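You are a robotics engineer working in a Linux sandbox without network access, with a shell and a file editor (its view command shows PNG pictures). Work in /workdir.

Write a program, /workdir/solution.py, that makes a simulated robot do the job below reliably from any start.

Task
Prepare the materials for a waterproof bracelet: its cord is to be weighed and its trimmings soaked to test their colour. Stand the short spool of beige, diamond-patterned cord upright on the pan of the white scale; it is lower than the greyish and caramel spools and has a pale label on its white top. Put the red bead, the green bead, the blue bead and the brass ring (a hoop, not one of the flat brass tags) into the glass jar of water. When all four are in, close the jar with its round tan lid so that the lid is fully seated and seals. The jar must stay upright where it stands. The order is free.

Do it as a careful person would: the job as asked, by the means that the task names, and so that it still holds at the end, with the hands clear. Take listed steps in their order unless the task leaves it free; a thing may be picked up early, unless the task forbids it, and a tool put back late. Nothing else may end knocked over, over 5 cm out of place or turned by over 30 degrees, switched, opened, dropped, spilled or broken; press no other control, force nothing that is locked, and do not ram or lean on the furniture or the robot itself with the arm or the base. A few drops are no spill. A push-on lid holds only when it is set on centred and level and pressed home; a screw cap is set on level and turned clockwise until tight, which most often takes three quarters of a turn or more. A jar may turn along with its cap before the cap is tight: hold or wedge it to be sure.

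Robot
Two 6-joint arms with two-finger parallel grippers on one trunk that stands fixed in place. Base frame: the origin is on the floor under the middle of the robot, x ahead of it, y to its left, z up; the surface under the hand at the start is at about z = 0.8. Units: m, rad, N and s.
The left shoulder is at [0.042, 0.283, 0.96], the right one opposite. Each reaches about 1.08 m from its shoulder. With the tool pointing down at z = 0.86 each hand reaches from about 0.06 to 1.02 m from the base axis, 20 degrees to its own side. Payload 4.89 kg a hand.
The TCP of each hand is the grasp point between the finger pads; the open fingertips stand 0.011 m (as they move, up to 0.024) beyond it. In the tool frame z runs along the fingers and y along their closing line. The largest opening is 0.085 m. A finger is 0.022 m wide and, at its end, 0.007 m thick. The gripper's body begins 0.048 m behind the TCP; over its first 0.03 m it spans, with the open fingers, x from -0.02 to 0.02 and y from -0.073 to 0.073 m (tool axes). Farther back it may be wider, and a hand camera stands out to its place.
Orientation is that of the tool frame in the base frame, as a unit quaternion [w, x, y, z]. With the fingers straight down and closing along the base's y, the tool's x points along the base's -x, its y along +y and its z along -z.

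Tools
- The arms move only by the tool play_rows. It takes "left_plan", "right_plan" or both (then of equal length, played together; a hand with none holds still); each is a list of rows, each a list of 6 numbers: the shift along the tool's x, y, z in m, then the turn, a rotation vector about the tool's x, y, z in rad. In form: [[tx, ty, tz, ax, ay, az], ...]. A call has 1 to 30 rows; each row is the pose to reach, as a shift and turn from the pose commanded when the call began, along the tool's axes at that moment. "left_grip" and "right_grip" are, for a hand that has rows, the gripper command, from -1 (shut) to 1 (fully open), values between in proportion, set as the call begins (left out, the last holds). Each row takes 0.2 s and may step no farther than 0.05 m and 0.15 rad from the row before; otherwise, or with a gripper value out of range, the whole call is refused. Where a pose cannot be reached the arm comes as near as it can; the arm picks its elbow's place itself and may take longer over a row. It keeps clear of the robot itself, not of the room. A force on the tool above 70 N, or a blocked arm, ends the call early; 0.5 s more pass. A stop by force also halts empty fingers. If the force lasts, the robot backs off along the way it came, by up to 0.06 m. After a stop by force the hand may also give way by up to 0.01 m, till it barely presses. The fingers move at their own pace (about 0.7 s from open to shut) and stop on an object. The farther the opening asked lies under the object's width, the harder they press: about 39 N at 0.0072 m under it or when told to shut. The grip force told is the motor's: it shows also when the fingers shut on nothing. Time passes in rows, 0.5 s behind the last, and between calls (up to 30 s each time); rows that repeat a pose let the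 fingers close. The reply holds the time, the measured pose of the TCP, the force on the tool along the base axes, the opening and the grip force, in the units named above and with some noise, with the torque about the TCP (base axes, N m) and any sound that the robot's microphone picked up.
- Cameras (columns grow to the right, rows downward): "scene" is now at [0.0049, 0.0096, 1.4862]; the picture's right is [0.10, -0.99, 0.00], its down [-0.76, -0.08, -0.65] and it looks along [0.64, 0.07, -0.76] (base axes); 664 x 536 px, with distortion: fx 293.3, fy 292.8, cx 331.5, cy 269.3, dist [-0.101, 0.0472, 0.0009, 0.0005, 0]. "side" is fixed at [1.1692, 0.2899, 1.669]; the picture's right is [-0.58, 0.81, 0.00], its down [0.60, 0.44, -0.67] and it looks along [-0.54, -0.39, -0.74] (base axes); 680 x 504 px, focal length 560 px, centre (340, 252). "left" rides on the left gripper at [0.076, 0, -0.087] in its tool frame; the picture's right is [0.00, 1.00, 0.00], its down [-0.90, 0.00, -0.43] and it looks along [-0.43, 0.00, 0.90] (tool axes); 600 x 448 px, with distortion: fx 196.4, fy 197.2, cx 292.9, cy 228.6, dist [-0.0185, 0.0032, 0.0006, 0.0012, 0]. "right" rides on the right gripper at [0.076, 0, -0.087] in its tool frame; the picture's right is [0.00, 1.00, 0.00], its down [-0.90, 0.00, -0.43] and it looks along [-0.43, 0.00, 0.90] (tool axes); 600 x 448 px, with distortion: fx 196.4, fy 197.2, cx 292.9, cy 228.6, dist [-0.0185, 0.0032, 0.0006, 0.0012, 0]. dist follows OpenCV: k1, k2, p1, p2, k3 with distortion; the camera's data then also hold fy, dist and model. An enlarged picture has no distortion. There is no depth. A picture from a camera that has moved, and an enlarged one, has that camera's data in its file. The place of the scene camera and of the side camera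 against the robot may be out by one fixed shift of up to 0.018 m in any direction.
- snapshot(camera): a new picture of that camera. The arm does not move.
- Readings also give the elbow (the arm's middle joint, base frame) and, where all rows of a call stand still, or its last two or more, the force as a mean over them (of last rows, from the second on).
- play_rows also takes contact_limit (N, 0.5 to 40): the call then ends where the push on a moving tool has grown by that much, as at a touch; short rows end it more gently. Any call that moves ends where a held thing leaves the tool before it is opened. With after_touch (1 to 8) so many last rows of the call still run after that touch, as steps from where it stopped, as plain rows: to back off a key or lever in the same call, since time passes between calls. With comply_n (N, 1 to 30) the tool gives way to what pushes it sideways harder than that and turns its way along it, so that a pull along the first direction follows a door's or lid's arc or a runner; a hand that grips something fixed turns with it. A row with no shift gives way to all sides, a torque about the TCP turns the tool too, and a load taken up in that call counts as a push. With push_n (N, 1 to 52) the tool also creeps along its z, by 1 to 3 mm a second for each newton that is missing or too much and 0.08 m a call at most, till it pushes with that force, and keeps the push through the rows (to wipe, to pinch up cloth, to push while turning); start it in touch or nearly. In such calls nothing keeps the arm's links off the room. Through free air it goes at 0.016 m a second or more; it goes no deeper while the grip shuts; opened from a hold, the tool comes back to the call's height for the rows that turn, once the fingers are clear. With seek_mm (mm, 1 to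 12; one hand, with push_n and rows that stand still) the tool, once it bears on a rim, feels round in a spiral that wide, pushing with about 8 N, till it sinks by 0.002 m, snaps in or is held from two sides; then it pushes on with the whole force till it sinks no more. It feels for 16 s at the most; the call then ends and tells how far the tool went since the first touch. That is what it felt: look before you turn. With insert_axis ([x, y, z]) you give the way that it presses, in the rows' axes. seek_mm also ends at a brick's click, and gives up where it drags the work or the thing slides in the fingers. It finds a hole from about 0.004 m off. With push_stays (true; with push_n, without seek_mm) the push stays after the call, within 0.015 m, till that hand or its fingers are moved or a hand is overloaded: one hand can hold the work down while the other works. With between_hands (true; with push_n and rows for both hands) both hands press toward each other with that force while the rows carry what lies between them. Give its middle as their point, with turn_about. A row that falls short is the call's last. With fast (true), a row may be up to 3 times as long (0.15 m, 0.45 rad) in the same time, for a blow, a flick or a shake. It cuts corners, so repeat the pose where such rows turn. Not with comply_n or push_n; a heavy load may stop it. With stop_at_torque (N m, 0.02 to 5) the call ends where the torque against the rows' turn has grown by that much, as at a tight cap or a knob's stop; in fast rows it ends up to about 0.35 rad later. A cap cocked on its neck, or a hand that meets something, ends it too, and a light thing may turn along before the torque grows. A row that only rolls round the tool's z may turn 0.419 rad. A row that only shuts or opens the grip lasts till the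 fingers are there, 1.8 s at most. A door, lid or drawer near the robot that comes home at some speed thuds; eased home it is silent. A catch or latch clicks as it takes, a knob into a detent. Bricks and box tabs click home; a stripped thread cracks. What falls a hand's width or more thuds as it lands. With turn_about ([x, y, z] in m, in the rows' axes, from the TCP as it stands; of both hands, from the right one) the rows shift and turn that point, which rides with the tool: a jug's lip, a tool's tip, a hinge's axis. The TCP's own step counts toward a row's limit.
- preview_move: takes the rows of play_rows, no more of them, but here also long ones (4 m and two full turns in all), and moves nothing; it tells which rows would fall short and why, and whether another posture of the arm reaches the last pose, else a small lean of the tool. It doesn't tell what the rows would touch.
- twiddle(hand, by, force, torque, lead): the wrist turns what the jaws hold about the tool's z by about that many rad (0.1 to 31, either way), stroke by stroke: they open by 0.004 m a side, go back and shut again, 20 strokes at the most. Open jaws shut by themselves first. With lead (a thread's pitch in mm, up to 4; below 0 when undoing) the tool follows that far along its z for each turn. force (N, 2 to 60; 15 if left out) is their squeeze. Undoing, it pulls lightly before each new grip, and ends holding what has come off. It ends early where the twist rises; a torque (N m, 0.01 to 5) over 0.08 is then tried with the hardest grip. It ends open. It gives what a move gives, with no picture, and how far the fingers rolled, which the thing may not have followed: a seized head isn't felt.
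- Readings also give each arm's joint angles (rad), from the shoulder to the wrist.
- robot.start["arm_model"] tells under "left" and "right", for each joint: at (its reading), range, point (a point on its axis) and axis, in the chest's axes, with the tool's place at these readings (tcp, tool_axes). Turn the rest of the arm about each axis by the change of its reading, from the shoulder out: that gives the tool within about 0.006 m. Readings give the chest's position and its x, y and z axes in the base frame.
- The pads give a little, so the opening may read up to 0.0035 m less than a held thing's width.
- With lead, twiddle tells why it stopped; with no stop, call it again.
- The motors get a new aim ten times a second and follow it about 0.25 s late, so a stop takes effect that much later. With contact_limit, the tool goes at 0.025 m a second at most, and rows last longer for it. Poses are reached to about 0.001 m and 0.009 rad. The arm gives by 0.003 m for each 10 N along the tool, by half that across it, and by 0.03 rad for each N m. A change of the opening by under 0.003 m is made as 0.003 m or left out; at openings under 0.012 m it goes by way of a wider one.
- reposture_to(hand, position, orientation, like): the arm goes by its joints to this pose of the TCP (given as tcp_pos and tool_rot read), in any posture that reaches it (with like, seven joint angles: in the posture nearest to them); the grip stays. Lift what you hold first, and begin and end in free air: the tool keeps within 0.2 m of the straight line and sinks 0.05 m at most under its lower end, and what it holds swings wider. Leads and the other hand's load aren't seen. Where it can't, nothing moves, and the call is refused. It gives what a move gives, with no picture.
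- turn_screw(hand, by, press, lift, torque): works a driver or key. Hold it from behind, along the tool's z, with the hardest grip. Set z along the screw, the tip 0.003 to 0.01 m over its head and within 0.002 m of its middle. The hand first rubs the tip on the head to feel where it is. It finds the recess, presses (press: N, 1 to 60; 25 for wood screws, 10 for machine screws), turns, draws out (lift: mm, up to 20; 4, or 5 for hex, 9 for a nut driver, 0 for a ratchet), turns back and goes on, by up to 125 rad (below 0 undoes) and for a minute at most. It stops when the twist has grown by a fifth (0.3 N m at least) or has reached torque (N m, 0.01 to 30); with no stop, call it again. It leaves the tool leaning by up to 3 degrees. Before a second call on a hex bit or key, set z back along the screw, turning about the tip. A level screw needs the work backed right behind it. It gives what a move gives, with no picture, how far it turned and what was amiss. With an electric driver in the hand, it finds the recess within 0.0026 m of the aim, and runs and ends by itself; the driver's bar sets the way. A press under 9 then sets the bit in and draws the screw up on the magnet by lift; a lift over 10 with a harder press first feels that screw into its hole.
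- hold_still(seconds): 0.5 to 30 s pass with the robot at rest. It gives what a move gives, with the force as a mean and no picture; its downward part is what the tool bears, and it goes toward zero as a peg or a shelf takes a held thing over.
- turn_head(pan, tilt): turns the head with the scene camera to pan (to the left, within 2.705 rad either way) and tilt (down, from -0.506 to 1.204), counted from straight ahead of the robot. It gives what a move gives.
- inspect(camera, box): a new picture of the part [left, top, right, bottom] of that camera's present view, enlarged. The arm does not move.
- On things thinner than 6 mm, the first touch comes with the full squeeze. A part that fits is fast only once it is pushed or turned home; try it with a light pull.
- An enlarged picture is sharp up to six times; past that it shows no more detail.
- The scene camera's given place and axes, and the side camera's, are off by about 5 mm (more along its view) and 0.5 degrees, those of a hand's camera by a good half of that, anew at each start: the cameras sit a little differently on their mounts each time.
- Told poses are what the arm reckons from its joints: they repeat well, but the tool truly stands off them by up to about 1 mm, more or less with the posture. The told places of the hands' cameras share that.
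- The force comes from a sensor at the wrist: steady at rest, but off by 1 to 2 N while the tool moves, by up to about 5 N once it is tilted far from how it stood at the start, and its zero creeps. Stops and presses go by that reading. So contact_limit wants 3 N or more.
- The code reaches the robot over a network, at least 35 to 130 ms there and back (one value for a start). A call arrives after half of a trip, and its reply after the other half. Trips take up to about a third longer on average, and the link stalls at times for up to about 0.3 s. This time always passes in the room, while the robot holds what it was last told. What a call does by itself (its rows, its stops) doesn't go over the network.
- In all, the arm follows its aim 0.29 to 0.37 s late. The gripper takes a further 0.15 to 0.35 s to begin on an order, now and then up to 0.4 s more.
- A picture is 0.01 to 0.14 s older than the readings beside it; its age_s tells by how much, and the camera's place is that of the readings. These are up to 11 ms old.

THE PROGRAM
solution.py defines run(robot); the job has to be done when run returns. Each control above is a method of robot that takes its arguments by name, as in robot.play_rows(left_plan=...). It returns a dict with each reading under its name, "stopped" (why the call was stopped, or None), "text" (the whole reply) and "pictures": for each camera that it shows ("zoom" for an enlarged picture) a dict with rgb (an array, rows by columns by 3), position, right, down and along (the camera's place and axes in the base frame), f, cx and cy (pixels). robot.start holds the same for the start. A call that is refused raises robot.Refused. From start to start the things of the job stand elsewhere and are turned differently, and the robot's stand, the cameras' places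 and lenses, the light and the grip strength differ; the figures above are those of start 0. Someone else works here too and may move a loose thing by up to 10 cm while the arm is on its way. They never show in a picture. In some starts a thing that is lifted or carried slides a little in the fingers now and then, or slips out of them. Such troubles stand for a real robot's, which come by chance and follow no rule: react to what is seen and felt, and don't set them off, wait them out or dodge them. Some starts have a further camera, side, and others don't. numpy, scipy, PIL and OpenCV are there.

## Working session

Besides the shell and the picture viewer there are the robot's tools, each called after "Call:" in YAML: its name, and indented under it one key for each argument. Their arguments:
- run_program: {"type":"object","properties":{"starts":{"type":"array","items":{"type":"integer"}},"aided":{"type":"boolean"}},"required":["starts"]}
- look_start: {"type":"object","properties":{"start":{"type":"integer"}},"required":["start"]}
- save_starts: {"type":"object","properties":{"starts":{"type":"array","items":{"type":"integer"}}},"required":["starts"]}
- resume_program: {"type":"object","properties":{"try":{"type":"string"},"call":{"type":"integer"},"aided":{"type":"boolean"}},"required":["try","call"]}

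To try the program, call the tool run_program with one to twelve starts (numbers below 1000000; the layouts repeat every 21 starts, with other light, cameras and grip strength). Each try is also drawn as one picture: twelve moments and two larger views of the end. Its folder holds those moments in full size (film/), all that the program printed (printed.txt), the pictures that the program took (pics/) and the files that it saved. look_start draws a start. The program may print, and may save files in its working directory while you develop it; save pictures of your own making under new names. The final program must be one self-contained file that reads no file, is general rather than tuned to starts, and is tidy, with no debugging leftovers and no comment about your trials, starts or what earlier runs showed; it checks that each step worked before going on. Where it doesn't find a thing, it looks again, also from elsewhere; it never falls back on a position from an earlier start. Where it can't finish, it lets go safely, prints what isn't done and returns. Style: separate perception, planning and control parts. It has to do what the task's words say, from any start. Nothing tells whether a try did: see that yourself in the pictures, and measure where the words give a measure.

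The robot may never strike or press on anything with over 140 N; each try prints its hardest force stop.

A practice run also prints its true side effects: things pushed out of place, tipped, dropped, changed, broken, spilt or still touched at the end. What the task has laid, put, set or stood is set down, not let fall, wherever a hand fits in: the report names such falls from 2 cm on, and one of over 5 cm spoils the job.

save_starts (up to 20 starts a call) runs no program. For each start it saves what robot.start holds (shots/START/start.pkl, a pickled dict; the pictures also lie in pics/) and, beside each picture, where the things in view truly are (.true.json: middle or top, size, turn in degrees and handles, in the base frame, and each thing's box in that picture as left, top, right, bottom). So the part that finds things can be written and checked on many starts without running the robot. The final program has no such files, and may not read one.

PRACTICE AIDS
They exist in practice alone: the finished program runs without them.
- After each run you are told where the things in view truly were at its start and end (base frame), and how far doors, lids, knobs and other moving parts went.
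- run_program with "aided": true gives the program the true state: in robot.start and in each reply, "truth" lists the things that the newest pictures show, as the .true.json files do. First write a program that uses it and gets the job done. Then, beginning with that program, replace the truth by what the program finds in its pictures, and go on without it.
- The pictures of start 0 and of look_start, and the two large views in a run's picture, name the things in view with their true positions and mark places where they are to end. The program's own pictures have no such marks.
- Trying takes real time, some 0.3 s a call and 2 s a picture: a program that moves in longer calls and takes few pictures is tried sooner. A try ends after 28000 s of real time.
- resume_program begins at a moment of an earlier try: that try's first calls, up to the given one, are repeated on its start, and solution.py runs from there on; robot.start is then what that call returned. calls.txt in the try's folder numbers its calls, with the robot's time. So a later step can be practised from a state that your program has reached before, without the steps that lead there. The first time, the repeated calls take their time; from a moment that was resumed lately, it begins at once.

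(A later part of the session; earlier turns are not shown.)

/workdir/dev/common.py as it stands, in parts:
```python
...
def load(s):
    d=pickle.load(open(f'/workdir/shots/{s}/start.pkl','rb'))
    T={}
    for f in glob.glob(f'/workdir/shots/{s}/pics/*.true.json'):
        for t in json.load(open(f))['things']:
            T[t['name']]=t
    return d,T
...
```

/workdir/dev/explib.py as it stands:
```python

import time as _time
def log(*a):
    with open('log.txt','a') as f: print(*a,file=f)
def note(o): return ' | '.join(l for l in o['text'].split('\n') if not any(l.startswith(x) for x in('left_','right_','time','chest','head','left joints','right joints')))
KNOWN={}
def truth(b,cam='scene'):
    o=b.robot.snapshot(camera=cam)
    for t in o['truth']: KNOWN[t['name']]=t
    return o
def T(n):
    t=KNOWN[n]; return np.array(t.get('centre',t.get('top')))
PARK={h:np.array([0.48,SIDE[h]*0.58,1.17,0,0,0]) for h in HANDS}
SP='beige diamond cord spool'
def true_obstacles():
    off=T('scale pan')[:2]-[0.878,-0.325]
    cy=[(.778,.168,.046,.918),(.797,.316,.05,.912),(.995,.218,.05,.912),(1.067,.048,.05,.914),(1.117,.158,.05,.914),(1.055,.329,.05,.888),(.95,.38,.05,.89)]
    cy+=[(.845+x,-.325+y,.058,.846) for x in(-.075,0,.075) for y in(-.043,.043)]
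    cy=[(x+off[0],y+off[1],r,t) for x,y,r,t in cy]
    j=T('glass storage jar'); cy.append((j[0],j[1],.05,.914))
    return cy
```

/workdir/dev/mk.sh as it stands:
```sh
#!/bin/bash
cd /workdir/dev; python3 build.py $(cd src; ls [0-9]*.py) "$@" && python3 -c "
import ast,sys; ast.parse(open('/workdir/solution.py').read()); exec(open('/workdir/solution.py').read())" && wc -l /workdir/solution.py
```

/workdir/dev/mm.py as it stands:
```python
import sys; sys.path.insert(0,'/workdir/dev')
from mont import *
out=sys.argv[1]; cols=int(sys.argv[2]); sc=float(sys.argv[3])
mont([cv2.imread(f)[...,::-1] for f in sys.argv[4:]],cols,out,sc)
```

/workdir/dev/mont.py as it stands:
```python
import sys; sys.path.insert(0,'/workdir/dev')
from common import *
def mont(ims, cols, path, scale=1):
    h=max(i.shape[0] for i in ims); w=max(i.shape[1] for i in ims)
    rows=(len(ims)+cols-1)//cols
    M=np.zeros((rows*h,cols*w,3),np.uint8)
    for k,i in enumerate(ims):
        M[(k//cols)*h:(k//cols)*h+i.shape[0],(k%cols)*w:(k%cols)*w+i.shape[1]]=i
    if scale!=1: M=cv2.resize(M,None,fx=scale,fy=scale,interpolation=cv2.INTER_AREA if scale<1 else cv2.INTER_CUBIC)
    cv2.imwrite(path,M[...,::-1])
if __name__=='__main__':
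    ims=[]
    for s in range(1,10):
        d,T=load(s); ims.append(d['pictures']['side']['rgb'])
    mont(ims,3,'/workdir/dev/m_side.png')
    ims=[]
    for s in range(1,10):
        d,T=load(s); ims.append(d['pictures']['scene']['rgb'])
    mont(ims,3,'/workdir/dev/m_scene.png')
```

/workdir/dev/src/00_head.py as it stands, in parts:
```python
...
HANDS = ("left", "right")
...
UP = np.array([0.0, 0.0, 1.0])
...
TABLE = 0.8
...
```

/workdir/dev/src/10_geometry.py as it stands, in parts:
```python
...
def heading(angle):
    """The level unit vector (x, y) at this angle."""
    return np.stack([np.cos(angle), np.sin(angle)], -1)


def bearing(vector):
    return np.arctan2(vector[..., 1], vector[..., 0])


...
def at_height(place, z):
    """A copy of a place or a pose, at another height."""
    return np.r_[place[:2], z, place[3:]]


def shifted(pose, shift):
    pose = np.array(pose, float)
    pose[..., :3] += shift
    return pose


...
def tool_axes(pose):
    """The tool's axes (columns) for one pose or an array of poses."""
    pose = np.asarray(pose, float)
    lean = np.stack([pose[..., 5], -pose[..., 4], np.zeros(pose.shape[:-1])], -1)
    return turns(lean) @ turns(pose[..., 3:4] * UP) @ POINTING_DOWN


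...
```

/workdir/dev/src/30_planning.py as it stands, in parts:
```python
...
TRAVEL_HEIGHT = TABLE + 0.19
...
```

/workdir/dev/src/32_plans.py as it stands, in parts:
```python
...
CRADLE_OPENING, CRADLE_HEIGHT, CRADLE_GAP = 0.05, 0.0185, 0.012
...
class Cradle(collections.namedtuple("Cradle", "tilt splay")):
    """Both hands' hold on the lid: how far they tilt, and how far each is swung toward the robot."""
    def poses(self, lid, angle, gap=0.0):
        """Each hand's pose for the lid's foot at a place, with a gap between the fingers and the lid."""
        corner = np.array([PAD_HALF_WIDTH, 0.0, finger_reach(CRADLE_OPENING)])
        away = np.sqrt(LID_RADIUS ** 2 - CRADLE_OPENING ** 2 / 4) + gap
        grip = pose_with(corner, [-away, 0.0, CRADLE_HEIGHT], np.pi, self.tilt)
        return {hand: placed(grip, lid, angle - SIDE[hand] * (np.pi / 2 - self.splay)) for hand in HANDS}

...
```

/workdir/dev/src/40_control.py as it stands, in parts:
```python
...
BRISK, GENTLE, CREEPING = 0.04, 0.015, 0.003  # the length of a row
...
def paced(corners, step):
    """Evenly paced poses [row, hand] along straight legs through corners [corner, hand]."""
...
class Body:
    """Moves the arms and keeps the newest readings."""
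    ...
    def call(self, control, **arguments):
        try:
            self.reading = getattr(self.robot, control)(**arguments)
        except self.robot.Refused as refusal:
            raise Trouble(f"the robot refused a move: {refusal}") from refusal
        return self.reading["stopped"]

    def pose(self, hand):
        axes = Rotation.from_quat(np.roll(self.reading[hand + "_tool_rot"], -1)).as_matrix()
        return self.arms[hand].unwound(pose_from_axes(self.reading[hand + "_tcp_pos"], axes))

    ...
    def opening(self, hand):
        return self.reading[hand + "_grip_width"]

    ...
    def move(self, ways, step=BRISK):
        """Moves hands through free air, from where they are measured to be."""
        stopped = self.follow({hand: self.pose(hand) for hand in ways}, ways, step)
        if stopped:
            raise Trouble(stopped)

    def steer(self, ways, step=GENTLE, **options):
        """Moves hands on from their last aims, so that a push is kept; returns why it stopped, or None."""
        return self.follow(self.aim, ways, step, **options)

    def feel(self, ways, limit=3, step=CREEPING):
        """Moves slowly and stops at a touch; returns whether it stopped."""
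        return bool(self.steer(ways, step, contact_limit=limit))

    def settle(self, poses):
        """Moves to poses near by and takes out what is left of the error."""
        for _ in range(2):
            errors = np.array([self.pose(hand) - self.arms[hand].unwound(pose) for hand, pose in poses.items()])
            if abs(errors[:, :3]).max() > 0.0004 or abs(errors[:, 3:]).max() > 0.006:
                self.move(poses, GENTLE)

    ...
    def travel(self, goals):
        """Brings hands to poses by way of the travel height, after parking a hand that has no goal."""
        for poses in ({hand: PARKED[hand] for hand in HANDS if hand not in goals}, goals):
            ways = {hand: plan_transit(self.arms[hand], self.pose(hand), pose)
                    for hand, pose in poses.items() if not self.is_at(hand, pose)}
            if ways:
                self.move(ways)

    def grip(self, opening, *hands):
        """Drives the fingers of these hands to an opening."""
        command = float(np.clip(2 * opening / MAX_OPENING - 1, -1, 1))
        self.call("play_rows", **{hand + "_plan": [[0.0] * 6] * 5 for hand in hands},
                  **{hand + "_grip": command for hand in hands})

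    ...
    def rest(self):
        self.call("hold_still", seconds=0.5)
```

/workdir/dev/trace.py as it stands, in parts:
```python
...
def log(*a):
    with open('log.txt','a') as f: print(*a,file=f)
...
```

View /workdir/runs/017_start54/film.png

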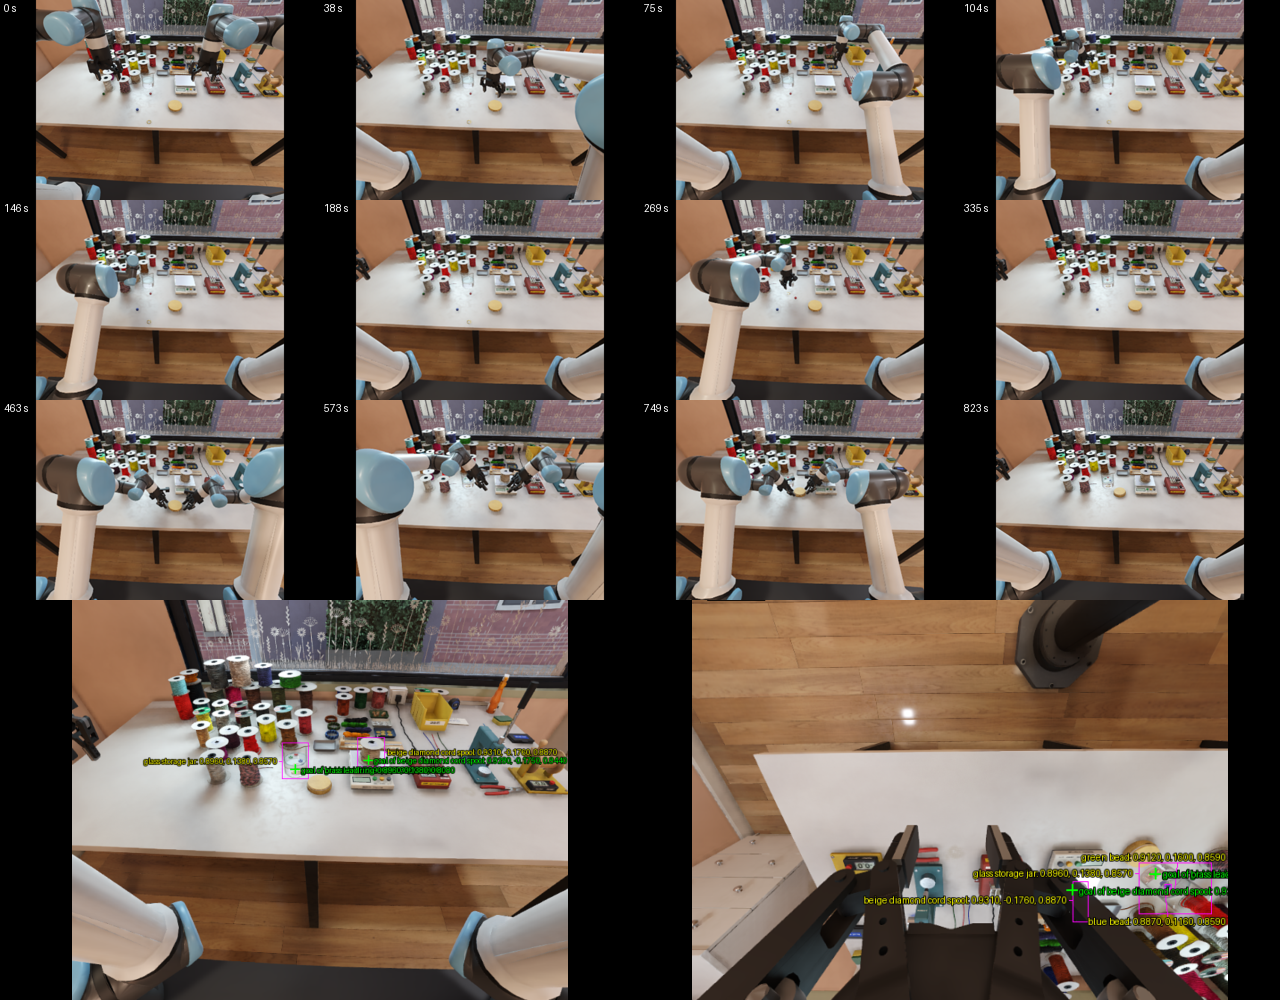

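```bash
cd /workdir/runs; ls 017_start54/pics | sed -n '1,400p' | grep png | tail -30 | tr '\n' ' '; echo; sed -n '1,20p' 017_start54/calls.txt | cut -c1-200; grep -n -E "!!" 017_start47/log.txt 017_start42/log.txt 017_start61/log.txt | cut -c1-200
```

```text
304_zoom.png 305_zoom.png 315_zoom.png 316_zoom.png 323_zoom.png 348_zoom.png 349_zoom.png 352_zoom.png 353_zoom.png 361_zoom.png 382_zoom.png 384_zoom.png 385_zoom.png 386_zoom.png 387_zoom.png 389_zoom.png 391_zoom.png 393_zoom.png 394_zoom.png 402_zoom.png 422_zoom.png 423_zoom.png 425_zoom.png 426_zoom.png 433_zoom.png 453_zoom.png 455_zoom.png 457_zoom.png 458_zoom.png 466_zoom.png 
1 3.9 s play_rows
2 4.0 s inspect
3 4.1 s inspect
4 4.2 s inspect
5 4.4 s inspect
6 17.2 s play_rows
7 17.3 s inspect
8 18.7 s play_rows
9 18.8 s inspect
10 23.9 s play_rows
11 24.0 s inspect
12 28.3 s play_rows
13 28.4 s inspect
14 32.7 s play_rows
15 32.8 s inspect
16 37.1 s play_rows
17 37.4 s inspect
18 37.6 s inspect
19 37.8 s inspect
20 43.0 s play_rows
017_start47/log.txt:302:!! lid_is_home: stopped in row 2 (right hand): the held thing left the tool; the commanded pose is now the measured one
017_start47/log.txt:396:!! lid_is_home: stopped in row 2 (right hand): the held thing left the tool; the commanded pose is now the measured one
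017_start47/log.txt:493:!! lid_is_home: stopped in row 2 (right hand): the held thing left the tool; the commanded pose is now the measured one
017_start47/log.txt:568:!! carry_lid: the lid slipped out of the hands
017_start47/log.txt:569:!! close_jar: the lid slipped out of the hands
017_start47/log.txt:628:!! lid_is_home: stopped in row 2 (right hand): the held thing left the tool; the commanded pose is now the measured one
017_start42/log.txt:303:!! lid_is_home: stopped in row 2 (right hand): the held thing left the tool; the commanded pose is now the measured one
017_start42/log.txt:400:!! lid_is_home: stopped in row 2 (right hand): the held thing left the tool; the commanded pose is now the measured one
017_start42/log.txt:480:!! carry_lid: stopped in row 11 (right hand): the held thing left the tool; the commanded pose is now the measured one
017_start42/log.txt:481:!! close_jar: stopped in row 11 (right hand): the held thing left the tool; the commanded pose is now the measured one
017_start61/log.txt:168:!! soak: the jar is no longer where it was
017_start61/log.txt:188:!! soak: the fingers did not close on it
017_start61/log.txt:220:!! soak: the jar is no longer where it was
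017_start61/log.txt:252:!! soak: the jar is no longer where it was
017_start61/log.txt:285:!! soak: the jar is no longer where it was
017_start61/log.txt:318:!! soak: the jar is no longer where it was
```

```bash
cd /workdir/runs; python3 ../dev/mm.py /workdir/dev/a.png 3 0.6 017_start54/pics/{349,361,391,402}_zoom.png 017_start61/pics/$(ls 017_start61/pics | grep png | awk -F_ '$1>=112 && $1<=125' | head -3 | tr '\n' ' ' | sed 's/ / 017_start61\/pics\//g; s/017_start61\/pics\/$//'); sed -n '160,168p' 017_start61/log.txt | cut -c1-200;  ls 017_start61/pics | grep png | awk -F_ '$1>=112 && $1<=135' | tr '\n' ' '; echo; sed -n '466,481p' 017_start42/log.txt | cut -c1-250; sed -n '555,568p' 017_start47/log.txt | cut -c1-250
```

```text
      #118 t=227.6 play left_grip=-0.39 l5:[0.5695,0.1305,0.826,-0.0,0.004,0.002] F[0.0,-0.4,-0.1] w0.0265 
      #119 t=232.6 play  l21:[0.4838,0.5688,1.1663,0.0,0.004,0.0] F[0.6,-0.1,-0.4] w0.0265 
      #120 t=233.8 play  l2:[0.4814,0.5801,1.1704,-0.0,0.004,0.002] F[0.2,-0.1,0.0] w0.0265 
      #121 t=238.6 play  r20:[0.7252,-0.049,0.9897,0.004,0.006,0.0] F[-0.5,-0.8,0.8] w0.0353 
      #122 picture right
   spot(jar, right, [0.6497, -0.0491, 0.8], 0.1200) -> (View, ([0.6496, -0.0491, 0.8], 0.0000))
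      #123 picture right
   spot(jar, right, [0.6496, -0.0491, 0.8], 0.0300) -> (View, ([0.6502, -0.0488, 0.8], 0.0000))
!! soak: the jar is no longer where it was
115_zoom.png 123_zoom.png 124_zoom.png 129_zoom.png 131_zoom.png 134_zoom.png 
      #339 t=616.7 hold seconds=0.50 l0:[0.5993,-0.1608,0.8297,1.5708,0.0014,-0.6019] F[-0.4,0.4,0.0] w0.0504 r0:[0.5984,-0.2976,0.8291,-1.5782,0.0023,0.6091] F[0.0,-1.7,2.9] w0.05 
      #340 t=618.4 play  l5:[0.599,-0.1669,0.8298,1.5723,0.0019,-0.6015] F[0.1,1.1,-0.1] w0.0504 r5:[0.599,-0.291,0.829,-1.5782,0.0023,0.6091] F[-0.9,-3.5,3.2] w0.0504 
      #341 t=619.5 play  l2:[0.5987,-0.167,0.8298,1.5723,0.0033,-0.6001] F[-0.2,3.4,-0.3] w0.0508 r2:[0.5983,-0.2908,0.8293,-1.5767,0.0032,0.6073] F[-0.6,-5.1,2.7] w0.0504 
      #342 t=620.5 play  l2:[0.5993,-0.1674,0.8297,1.5723,0.0019,-0.5988] F[-0.4,5.7,0.1] w0.0512 r2:[0.5991,-0.2909,0.8293,-1.5767,0.0018,0.6059] F[-0.5,-8.2,2.9] w0.0508 
      #343 t=621.6 play  l2:[0.5991,-0.1674,0.8297,1.5738,0.0023,-0.5956] F[0.0,8.7,0.1] w0.0517 r2:[0.5991,-0.2906,0.8293,-1.5767,0.0032,0.6046] F[-1.0,-11.1,2.6] w0.0512 
      #344 t=623.4 play  l2:[0.5992,-0.1676,0.8298,1.5693,0.0024,-0.6028] F[0.6,8.9,-0.8] w0.0545 r2:[0.5995,-0.2897,0.8291,-1.5767,0.0032,0.6046] F[-0.6,-11.6,3.6] w0.0512 
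      #345 t=626.0 play  l2:[0.6001,-0.1678,0.8296,1.5678,-0.0023,-0.5929] F[-0.2,14.7,0.9] w0.0504 r2:[0.5996,-0.2904,0.8294,-1.5767,0.0047,0.6032] F[-1.0,-17.0,2.7] w0.0519 
   cradle_lid((0.6100, 0.0000), [0.599, -0.2287, 0.8], 0.0000) -> (-0.0080, {left:[-0.4, 0.4, 0.0], right:[0.0, -1.7, 2.9]})
      #346 t=628.3 play  l5:[0.6002,-0.1673,0.8397,1.5738,0.0023,-0.5956] F[-0.4,16.8,-0.6] w0.05 r5:[0.5997,-0.2909,0.8397,-1.5782,0.0051,0.6001] F[-0.2,-18.7,2.9] w0.0496 
      #347 t=631.5 play  l11:[0.6014,-0.1687,0.9738,1.5826,0.0064,-0.597] F[0.8,2.7,-0.5] w0.0476 r11:[0.5972,-0.2901,0.9725,-1.5604,-0.0089,0.6028] F[-1.8,-4.4,1.7] w0.0496 stopped in row 11 (right hand): the held thing left the tool; the commanded 
      #348 t=633.4 play  l6:[0.6011,-0.1539,0.9733,1.5812,0.0074,-0.5987] F[0.1,-0.2,-0.2] w0.05 r6:[0.5978,-0.3038,0.9725,-1.5664,-0.0056,0.6042] F[-1.0,-1.5,2.4] w0.0491 heard: thud
      #349 t=634.5 play  l2:[0.6013,-0.1541,0.9902,1.5826,0.0093,-0.5969] F[-0.2,-0.2,-0.1] w0.05 r2:[0.5974,-0.3061,0.9898,-1.5589,-0.0079,0.6045] F[-0.5,-1.4,3.2] w0.0491 
      #350 t=639.4 play  l21:[0.487,0.5439,1.1611,0.076,-0.0007,-0.0341] F[0.1,0.2,0.1] w0.05 r21:[0.4861,-0.5656,1.1624,-0.078,-0.005,0.0262] F[-0.5,-0.1,0.0] w0.0491 
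      #351 t=640.7 play  l3:[0.4813,0.581,1.1701,-0.0,-0.006,-0.004] F[0.3,-0.2,0.4] w0.05 r3:[0.48,-0.5788,1.1716,-0.002,-0.006,0.0] F[0.0,0.5,-0.8] w0.0491 
!! carry_lid: stopped in row 11 (right hand): the held thing left the tool; the commanded pose is now the measured one
!! close_jar: stopped in row 11 (right hand): the held thing left the tool; the commanded pose is now the measured one
      #403 t=770.5 play  l2:[0.5057,-0.1275,0.83,2.1852,0.3488,-0.501] F[-0.4,0.4,1.4] w0.05 r2:[0.5844,-0.241,0.8296,-0.9639,-0.3517,0.4981] F[1.4,1.7,-0.2] w0.0504 
      #404 t=771.4 play  l1:[0.5055,-0.1283,0.8289,2.174,0.347,-0.4966] F[0.2,1.7,1.4] w0.05 r1:[0.5846,-0.2412,0.8291,-0.9582,-0.3427,0.5029] F[1.6,1.8,-0.3] w0.0504 
      #405 t=772.5 hold seconds=0.50 l0:[0.5055,-0.1283,0.829,2.174,0.347,-0.4966] F[0.3,1.4,1.5] w0.05 r0:[0.5844,-0.2412,0.8294,-0.9592,-0.3428,0.5035] F[1.3,2.0,-0.2] w0.0504 
      #406 t=774.2 play  l5:[0.509,-0.133,0.8293,2.1768,0.345,-0.4924] F[-3.1,3.6,2.1] w0.0504 r5:[0.5815,-0.2368,0.8293,-0.9629,-0.3398,0.5029] F[3.1,-1.3,-0.5] w0.0504 
      #407 t=775.3 play  l2:[0.5092,-0.1328,0.8292,2.1797,0.3473,-0.4926] F[-4.1,4.9,2.1] w0.0504 r2:[0.5814,-0.2363,0.8297,-0.9648,-0.3375,0.5021] F[4.3,-2.7,-0.3] w0.0504 
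      #408 t=776.5 play  l2:[0.5101,-0.133,0.829,2.1825,0.3481,-0.4875] F[-6.1,8.5,2.3] w0.0504 r2:[0.5812,-0.2362,0.83,-0.9676,-0.3351,0.5019] F[6.3,-6.3,-0.3] w0.0508 
   cradle_lid((0.6100, 0.0000), [0.5452, -0.1843, 0.8], 0.6109) -> (-0.0050, {left:[0.3, 1.4, 1.5], right:[1.3, 2.0, -0.2]})
      #409 t=778.2 play  l5:[0.5095,-0.1335,0.8375,2.1825,0.3454,-0.4885] F[-4.0,7.2,0.1] w0.0504 r5:[0.5814,-0.2362,0.8401,-0.9648,-0.3347,0.503] F[5.4,-4.5,-0.4] w0.0508 
      #410 t=781.1 play  l11:[0.5105,-0.1356,0.9727,2.1768,0.3458,-0.4951] F[0.1,0.6,0.9] w0.05 r11:[0.5791,-0.2346,0.9733,-0.9592,-0.3428,0.5035] F[1.7,1.9,-0.1] w0.0504 
      #411 t=783.0 play  l6:[0.5025,-0.123,0.9731,2.174,0.347,-0.4966] F[-1.1,-0.1,1.2] w0.05 r6:[0.587,-0.2465,0.9731,-0.9592,-0.3428,0.5035] F[0.9,2.5,0.0] w0.0504 
      #412 t=784.1 play  l2:[0.502,-0.1232,0.9896,2.1852,0.3488,-0.501] F[-0.2,0.5,0.9] w0.05 r2:[0.5882,-0.2457,0.9895,-0.9602,-0.3527,0.5023] F[1.1,2.2,-0.7] w0.0504 
      #413 t=789.0 play  l21:[0.4824,0.4843,1.1446,0.2954,0.0517,-0.0753] F[0.7,-0.4,-0.2] w0.05 r21:[0.4962,-0.5343,1.146,-0.1282,-0.0458,0.0671] F[1.3,0.7,-0.3] w0.0504 
      #414 t=790.7 play  l5:[0.4786,0.5801,1.1698,0.0,0.006,0.0] F[0.7,-0.2,-1.0] w0.05 r5:[0.4814,-0.5799,1.1707,0.006,0.0,-0.004] F[0.3,0.8,-0.3] w0.0504 
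!! carry_lid: the lid slipped out of the hands
```

View /workdir/dev/a.png

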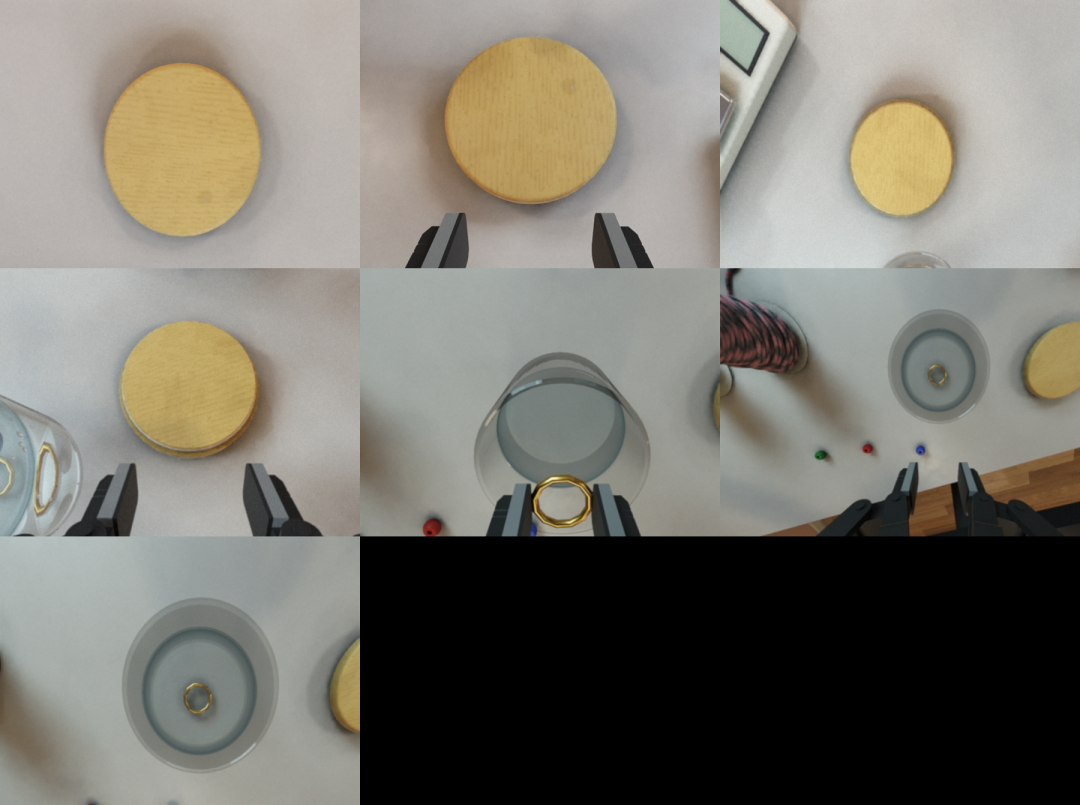

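```bash
cd /workdir; cat dev/build.py; cat dev/data.py dev/common.py | head -70; python3 -c "
import json,glob
f=sorted(glob.glob('shots/0/pics/*scene*.true.json'))[0]
d=json.load(open(f)); 
for x in (d if isinstance(d,list) else d.get('things',d)): print(str(x)[:260])
" | head -12; for d in runs/0{01,02,03,04,05,06,07,08,09,10,11,12,13,14}_*; do echo $d $(wc -l < $d/calls.txt); done | head -40
```

```text
import sys,glob
parts=sys.argv[1:]
open('/workdir/solution.py','w').write(''.join(open(f'/workdir/dev/src/{p}' if '/' not in p else p).read() for p in parts))
import sys,glob,pickle,time,os
sys.path.insert(0,'/workdir/dev')
from common import loadpic,load
exec(''.join(open(f).read() for f in sorted(glob.glob('/workdir/dev/src/[0-4]*.py'))))
RUNS=[f'/workdir/runs/015_start{s}' for s in range(11)]+[f'/workdir/runs/016_start{s}' for s in range(11,21)]
SP='beige diamond cord spool'; JAR='glass storage jar'; RING='brass lead ring'
def shots(d):
    M=pickle.load(open(d+'/meta.pkl','rb')); F=[f for f in sorted(glob.glob(d+'/pics/*.png')) if '/000_' not in f]
    for m,f in zip(M,F): m['file']=f
    return M
def tp(m,n):
    t=m['truth'][n]; return np.array(t.get('centre',t.get('top')))
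def view(ms):
    P=[loadpic(m['file']) for m in ms]; return View(P,[Camera(p) for p in P])
def errs(L,t,k=3): return [tuple(int(v) for v in np.round((p[:2]-t[:2])*1000)) for p in L[:k]]
def cview(m,X):
    sh,tu=X[m['cam']][:2]; p=loadpic(m['file']); c=Camera(p); A=tool_axes(m['pose'])
    return View([p],[c.moved(turns(A@tu),A@sh,c.position)])
def mounts(M):
    X={}
    for h in HANDS:
        obs=[]
        for m in M:
            if m['label']=='calib' and m['cam']==h:
                v=view([m]); c=find_lids(v,tp(m,'lid'),0.1)[0]; o=c.edge
                obs.append((m['pose'],v.position,o[((o-c.middle)*(v.position-o))[:,:2].sum(1)<-0.0002]))
        X[h]=fit_mount(obs)
    return X
import pickle, json, glob, os, numpy as np, cv2
def load(s):
    d=pickle.load(open(f'/workdir/shots/{s}/start.pkl','rb'))
    T={}
    for f in glob.glob(f'/workdir/shots/{s}/pics/*.true.json'):
        for t in json.load(open(f))['things']:
            T[t['name']]=t
    return d,T
def loadpic(path):
    j=json.load(open(path.replace('.png','.json')))
    p={k:(np.array(v) if isinstance(v,list) else v) for k,v in j.items()}
    p['rgb']=cv2.imread(path)[...,::-1].copy()
    return p
def proj(pic,P):
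    d=np.asarray(P)-pic['position']; z=d@pic['along']
    x=d@pic['right']/z; y=d@pic['down']/z
    k=pic.get('dist')
    if k is not None:
        r2=x*x+y*y; g=1+k[0]*r2+k[1]*r2*r2+k[4]*r2**3
        x,y=x*g+2*k[2]*x*y+k[3]*(r2+2*x*x), y*g+k[2]*(r2+2*y*y)+2*k[3]*x*y
    return np.stack([pic['cx']+pic['f']*x, pic['cy']+pic.get('fy',pic['f'])*y],-1)
def rect(pic,o,ex,ey,xr,yr,res,grid=0.01,gamma=1):
    xs=np.arange(xr[0],xr[1],res); ys=np.arange(yr[0],yr[1],res)
    P=np.array(o)+xs[None,:,None]*np.array(ex)+ys[:,None,None]*np.array(ey)
    uv=proj(pic,P).astype(np.float32)
    im=cv2.remap(pic['rgb'],uv[...,0],uv[...,1],cv2.INTER_CUBIC)
    if gamma!=1: im=(255*(im/255.)**gamma).astype(np.uint8)
    if grid:
        ov=im.copy()
        for g in np.arange(np.ceil(xr[0]/grid),xr[1]/grid):
            x=int(round((g*grid-xr[0])/res)); cv2.line(ov,(x,0),(x,len(ys)),(0,255,0) if g%5 else (255,0,0),1)
            if g%2==0: cv2.putText(im,str(int(round(g*grid*1000))),(x+1,10),0,0.35,(255,255,0))
        for g in np.arange(np.ceil(yr[0]/grid),yr[1]/grid):
            y=int(round((g*grid-yr[0])/res)); cv2.line(ov,(0,y),(len(xs),y),(0,255,0) if g%5 else (255,0,0),1)
            if g%2==0: cv2.putText(im,str(int(round(g*grid*1000))),(0,y-1),0,0.35,(255,255,0))
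        im=cv2.addWeighted(im,0.75,ov,0.25,0)
    return im
{'name': 'beige diamond cord spool', 'centre': [0.932, 0.063, 0.843], 'size': [0.099, 0.099, 0.087], 'yaw': 60.0, 'tilt': 0, 'foot_top_z': [0.8, 0.887], 'box': [332, 172, 359, 206]}
{'name': 'scale pan', 'top': [0.878, -0.325, 0.844], 'size': [0.156, 0.148], 'yaw': -90.0}
{'name': 'red bead', 'centre': [0.643, 0.202, 0.808], 'size': [0.02, 0.02, 0.016], 'yaw': 12.0, 'tilt': 0, 'foot_top_z': [0.8, 0.816], 'box': [290, 245, 296, 251]}
{'name': 'glass storage jar', 'centre': [0.802, -0.097, 0.857], 'size': [0.1, 0.1, 0.114], 'yaw': -65.0, 'tilt': 0, 'foot_top_z': [0.8, 0.914], 'box': [372, 188, 407, 233]}
{'name': 'green bead', 'centre': [0.591, 0.26, 0.808], 'size': [0.02, 0.02, 0.016], 'yaw': -47.0, 'tilt': 0, 'foot_top_z': [0.8, 0.816], 'box': [268, 255, 275, 262]}
{'name': 'blue bead', 'centre': [0.586, -0.125, 0.808], 'size': [0.02, 0.02, 0.016], 'yaw': -160.0, 'tilt': 0, 'foot_top_z': [0.8, 0.816], 'box': [394, 266, 401, 274]}
{'name': 'brass lead ring', 'centre': [0.499, -0.134, 0.802], 'size': [0.032, 0.032, 0.006], 'yaw': 22.0, 'tilt': 0, 'foot_top_z': [0.799, 0.805], 'box': [396, 291, 406, 299]}
{'name': 'pink camouflage cord spool', 'centre': [0.778, 0.168, 0.859], 'size': [0.092, 0.091, 0.118], 'yaw': -63.0, 'tilt': 0, 'foot_top_z': [0.8, 0.918], 'box': [295, 187, 324, 231]}
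{'name': 'lid', 'centre': [0.6, -0.23, 0.813], 'size': [0.1, 0.1, 0.025], 'yaw': -90.0, 'tilt': 0, 'foot_top_z': [0.8, 0.825], 'box': [416, 254, 450, 283]}
{'name': 'white cord spool', 'centre': [0.797, 0.316, 0.856], 'size': [0.1, 0.099, 0.112], 'yaw': -90.0, 'tilt': 0, 'foot_top_z': [0.8, 0.912], 'box': [251, 182, 285, 225]}
runs/001_*
runs/002_*
runs/003_start9 16
runs/004_start9 23
runs/005_start9 30
runs/006_start2 26
runs/007_start10 26
runs/008_start10 21
runs/009_start10 71
runs/010_start19 75
runs/011_start3 75
runs/012_start19 2
runs/013_start19 80
runs/014_start12 185
runs/014_start19 178
runs/014_start4 177bash: runs/001_*/calls.txt: No such file or directory
bash: runs/002_*/calls.txt: No such file or directory
```

```bash
cd /workdir; for d in runs/00{3,4,5,6,7,8}_*; do echo "=== $d"; awk '/^def run/{p=1} p' $d/solution.py | head -30 | cut -c1-170; done | head -120; grep -n "def " dev/explib.py
```

```text
=== runs/003_start9
def run(robot):
    b=Bot(robot)
    print(type(robot.start['truth']), str(robot.start['truth'])[:500])
    lid=np.array([0.55,-0.13,0.813]); jar=np.array([0.672,0.098,0.857]); sp=np.array([0.871,0.209,0.843])
    side=robot.start['pictures']['side']
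    for P in (lid,jar,sp):
        o=zoom(b,'side',side,P,0.08)
    print(o['text']); print({k:(v if k!='rgb' else v.shape) for k,v in o['pictures']['zoom'].items()})
    # right hand: level look at the lid from behind
    R=Ry(-1.2)@DOWN
    o=b.move('right',[0.40,-0.13,1.0],DOWN)
    print(o['text'], o['pictures'].keys())
    o=robot.snapshot(camera='right'); print(o['text'])
    o=zoom(b,'right',o['pictures']['right'],lid,0.08)
    # camera under the hand
    o=b.move('right',[0.40,-0.13,0.93],R)
    print(o['text'])
    o=robot.snapshot(camera='right'); pic=o['pictures']['right']
    o=zoom(b,'right',pic,lid,0.08)
    o=zoom(b,'right',pic,jar,0.08)
    o=b.move('left',[0.87,0.209,1.05],DOWN)
    print(o['text'])
    o=robot.snapshot(camera='left'); pic=o['pictures']['left']
    o=b.move('left',[0.97,0.209,1.0],DOWN)
    print(o['text'])
    o=robot.snapshot(camera='left'); pic=o['pictures']['left']
    o=zoom(b,'left',pic,sp+[0,0,0.044],0.06)
    o=zoom(b,'left',pic,jar,0.09)
=== runs/004_start9
def run(robot):
    b=Bot(robot)
    # left hand faces its flat side to the right camera
    b.move('left',[0.5,0.15,1.1],Rz(-np.pi/2)@DOWN)
    R=Rz(np.pi/2)@Ry(-np.pi/2+0.445)@DOWN
    o=b.move('right',[0.5,-0.12,1.16],R)
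    print(o['text'])
    for g in (1,0.7,-0.3,-0.55,-1):
        o=b.move('left',b.cmd['left'][0],grip=g,hold=3)
        print(g,o['left_grip_width'],o['left_tcp_pos'],o['left_tool_rot'])
        pic=robot.snapshot(camera='right')['pictures']['right']
        zoom(b,'right',pic,[0.5,0.15,1.15],0.11)
    o=b.move('left',[0.5,0.15,1.1],DOWN,grip=1)
    print(o['left_tcp_pos'],o['left_tool_rot'])
    pic=robot.snapshot(camera='right')['pictures']['right']
    zoom(b,'right',pic,[0.48,0.15,1.17],0.13)
    o=b.move('left',[0.5,0.15,1.1],Rz(np.pi/2)@DOWN,grip=1)
    print(o['left_tcp_pos'],o['left_tool_rot'])
    pic=robot.snapshot(camera='right')['pictures']['right']
    zoom(b,'right',pic,[0.5,0.15,1.17],0.13)
=== runs/005_start9
def run(robot):
    b=Bot(robot)
    lid=np.array([0.55,-0.13,0.813]); jar=np.array([0.672,0.098,0.857]); sp=np.array([0.871,0.209,0.843])
    h='left'
    bead=np.array([0.482,0.171])
    b.move(h,[*bead,0.9],DOWN,grip=G(0.05))
    o=b.move(h,[*bead,0.827]); print(brief(o,h))
    o=b.move(h,[*bead,0.827],grip=-1,hold=3); print(brief(o,h))
    o=b.move(h,[*bead,0.98]); print(brief(o,h))
    pic=robot.snapshot(camera=h)['pictures'][h]
    o=b.move(h,[*jar[:2],0.98]); print(brief(o,h))
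    pic=robot.snapshot(camera=h)['pictures'][h]
    o=b.move(h,[*jar[:2],0.915]); print(brief(o,h))
    o=b.move(h,[*jar[:2],0.90],contact_limit=4); print(brief(o,h))
    zoom(b,'side',show(b,['green']),jar+[0,0,0.05],0.08)
    o=b.move(h,[*jar[:2],0.90],grip=G(0.028),hold=3); print(brief(o,h))
    o=b.move(h,[*jar[:2],1.0]); print(brief(o,h))
    zoom(b,'side',show(b,['green']),jar+[0,0,0.05],0.08)
    b.move(h,[0.5,0.35,1.15])
    h='right'
    b.move(h,[lid[0]-0.05,lid[1],0.9],DOWN,grip=1)
    b.move(h,[lid[0]-0.05,lid[1],0.82])
    o=b.move(h,[lid[0]-0.03,lid[1],0.82],step=0.005); print(brief(o,h))
    zoom(b,'side',show(b,['lid']),lid,0.08)
    o=b.move(h,b.cmd[h][0],grip=G(0.078),hold=4); print(brief(o,h))
    zoom(b,'side',show(b,['lid']),lid,0.08)
    o=b.move(h,b.cmd[h][0]+[0,0,0.015],step=0.005,hold=2); print(brief(o,h))
    zoom(b,'side',show(b,['lid']),lid,0.08)
    o=robot.hold_still(seconds=10); print(brief(o,h))
    zoom(b,'side',show(b,['lid']),lid,0.08)
=== runs/006_start2
def run(robot):
    b=Bot(robot)
    def T(n):
        for t in robot.snapshot(camera='side')['truth']:
            if n in t['name']: return np.array(t['centre'])
    sp=T('beige'); h='left'
    b.move(h,[sp[0],sp[1],0.96],DOWN,grip=-1)
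    sp=T('beige'); print(sp)
    for dx in (0,-0.034):
        b.move(h,[sp[0]+dx,sp[1],0.925])
        o=b.move(h,[sp[0]+dx,sp[1],0.90],contact_limit=3,step=0.002); print(brief(o,h))
        o=robot.hold_still(seconds=0.5); print(brief(o,h))
        zoom(b,'side',show(b,['beige']),sp+[0,0,0.05],0.06)
        b.move(h,[sp[0]+dx,sp[1],0.925])
    b.move(h,[sp[0],sp[1],0.925],grip=G(0.042),hold=2)
    o=b.move(h,[sp[0],sp[1],0.89],contact_limit=3,step=0.002); print(brief(o,h))
    o=robot.hold_still(seconds=0.5); print(brief(o,h))
    zoom(b,'side',show(b,['beige']),sp+[0,0,0.05],0.06)
    o=b.move(h,b.cmd[h][0],grip=G(0.022),hold=3); print(brief(o,h))
    zoom(b,'side',show(b,['beige']),sp+[0,0,0.05],0.06)
    o=b.move(h,b.cmd[h][0]+[0,0,0.015],step=0.004,hold=3); print(brief(o,h))
    zoom(b,'side',show(b,['beige']),sp+[0,0,0.05],0.06)
=== runs/007_start10
def run(robot):
    b=Bot(robot)
    def T(n):
        for t in robot.snapshot(camera='side')['truth']:
            if n in t['name']: return np.array(t['centre'])
    sp=T('beige'); h='left'
    b.move(h,[sp[0],sp[1],0.96],DOWN,grip=-1)
    sp=T('beige'); print(sp)
    for dx in (0,-0.034):
        b.move(h,[sp[0]+dx,sp[1],0.925])
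        o=b.move(h,[sp[0]+dx,sp[1],0.90],contact_limit=3,step=0.002); print(brief(o,h))
        o=robot.hold_still(seconds=0.5); print(brief(o,h))
        zoom(b,'side',show(b,['beige']),sp+[0,0,0.05],0.06)
        b.move(h,[sp[0]+dx,sp[1],0.925])
    b.move(h,[sp[0],sp[1],0.925],grip=G(0.042),hold=2)
3:def log(*a):
5:def note(o): return ' | '.join(l for l in o['text'].split('\n') if not any(l.startswith(x) for x in('left_','right_','time','chest','head','left joints','right joints')))
7:def truth(b,cam='scene'):
11:def T(n):
15:def true_obstacles():
```

```bash
cd /workdir; cat dev/explib.py; cat > dev/exp3.py <<'EOF'

def lid_truth(robot):
    for cam in ('scene','right','left'):
        for t in robot.snapshot(camera=cam)['truth']:
            if t['name']=='lid': return np.array(t['centre'])-0.0125*UP, t['tilt']
    return None,None
def together(body, start, places, force, step):
    path=paced(np.array([[np.r_[p,0,0,0]] for p in [start]+places]),step)[:,0,:3]
    at=start
    for i in range(0,len(path),21):
        part=path[i:i+21]
        plans={h+'_plan':np.c_[(part-at)@tool_axes(body.aim[h]),np.zeros((len(part),3))].round(6).tolist() for h in HANDS}
        s=body.call('play_rows',**plans,push_n=force,between_hands=True)
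        at=part[-1]
        for h in HANDS: body.aim[h]=body.pose(h)
        if s: return s
def run(robot):
    global CRADLE_OPENING, CRADLE_HEIGHT
    body=Body(robot); body.travel({})
    for CRADLE_OPENING,CRADLE_HEIGHT,force,mode in ((.03,.015,14,'gap'),(.02,.015,14,'gap'),(.0,.015,14,'gap'),(.03,.015,14,'push'),(.02,.015,20,'push'),(.02,.015,22,'gap')):
        lid,tilt=lid_truth(robot); lid=at_height(lid,TABLE)
        log('=====',CRADLE_OPENING,CRADLE_HEIGHT,force,mode,lid,tilt)
        if tilt>20: return
        c=Cradle(0.61,0.0); ang=0.0
        body.grip(CRADLE_OPENING,*HANDS)
        body.travel(c.poses(at_height(lid,TRAVEL_HEIGHT),ang,0.02))
        body.move(c.poses(lid+0.03*UP,ang,CRADLE_GAP))
        body.feel(c.poses(lid,ang,CRADLE_GAP),4,0.005)
        body.settle(c.poses(lid,ang,0.003)); body.rest()
        free={h:body.force(h) for h in HANDS}
        sq=lambda: [round(float(np.linalg.norm((body.force(h)-free[h])[:2])),1) for h in HANDS]
        far=lid+np.array([-0.10,0.08,0.144])
        way=[lid+0.01*UP,lid+0.144*UP,far,lid+0.144*UP,lid+0.01*UP]
        if mode=='gap':
            for gap in np.arange(-0.003,-0.014,-0.001):
                body.steer(c.poses(lid,ang,gap),CREEPING)
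                if min(sq())>force: break
            log('gap',gap,sq())
            for i,p in enumerate(way):
                s=body.steer(c.poses(p,ang,gap),0.004 if i==0 else GENTLE)
                t,tl=lid_truth(robot) if i in(0,2,4) else (None,None)
                log('RES',i,sq(),[body.opening(h) for h in HANDS],None if t is None else ((t-p)*1000).round(1),tl,s)
                if s: break
            else: body.feel(c.poses(lid-0.004*UP,ang,gap),5)
        else:
            body.call('play_rows',**{h+'_plan':[[0.0]*6]*12 for h in HANDS},push_n=force,between_hands=True)
            for h in HANDS: body.aim[h]=body.pose(h)
            log('pushed',sq(),body.reading['text'][-300:].replace('\n','|'))
            at=lid
            for i,p in enumerate(way+[lid]):
                s=together(body,at,[p],force,0.004 if i in(0,5) else GENTLE); at=p
                t,tl=lid_truth(robot) if i in(0,2,4) else (None,None)
                log('RES',i,sq(),[body.opening(h) for h in HANDS],None if t is None else ((t-p)*1000).round(1),tl,s)
                if s: break
        apart={h:shifted(body.pose(h),np.r_[-0.015*heading(bearing(body.aim[h][4:])),0.0]) for h in HANDS}
        if body.steer(apart,0.005): body.steer(apart,0.005)
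        body.move({h:at_height(apart[h],TRAVEL_HEIGHT) for h in HANDS})
EOF
dev/mk.sh /workdir/dev/trace.py /workdir/dev/exp3.py
```

```text
import time as _time
def log(*a):
    with open('log.txt','a') as f: print(*a,file=f)
def note(o): return ' | '.join(l for l in o['text'].split('\n') if not any(l.startswith(x) for x in('left_','right_','time','chest','head','left joints','right joints')))
KNOWN={}
def truth(b,cam='scene'):
    o=b.robot.snapshot(camera=cam)
    for t in o['truth']: KNOWN[t['name']]=t
    return o
def T(n):
    t=KNOWN[n]; return np.array(t.get('centre',t.get('top')))
PARK={h:np.array([0.48,SIDE[h]*0.58,1.17,0,0,0]) for h in HANDS}
SP='beige diamond cord spool'
def true_obstacles():
    off=T('scale pan')[:2]-[0.878,-0.325]
    cy=[(.778,.168,.046,.918),(.797,.316,.05,.912),(.995,.218,.05,.912),(1.067,.048,.05,.914),(1.117,.158,.05,.914),(1.055,.329,.05,.888),(.95,.38,.05,.89)]
    cy+=[(.845+x,-.325+y,.058,.846) for x in(-.075,0,.075) for y in(-.043,.043)]
    cy=[(x+off[0],y+off[1],r,t) for x,y,r,t in cy]
    j=T('glass storage jar'); cy.append((j[0],j[1],.05,.914))
    return cy
1387 /workdir/solution.py
```

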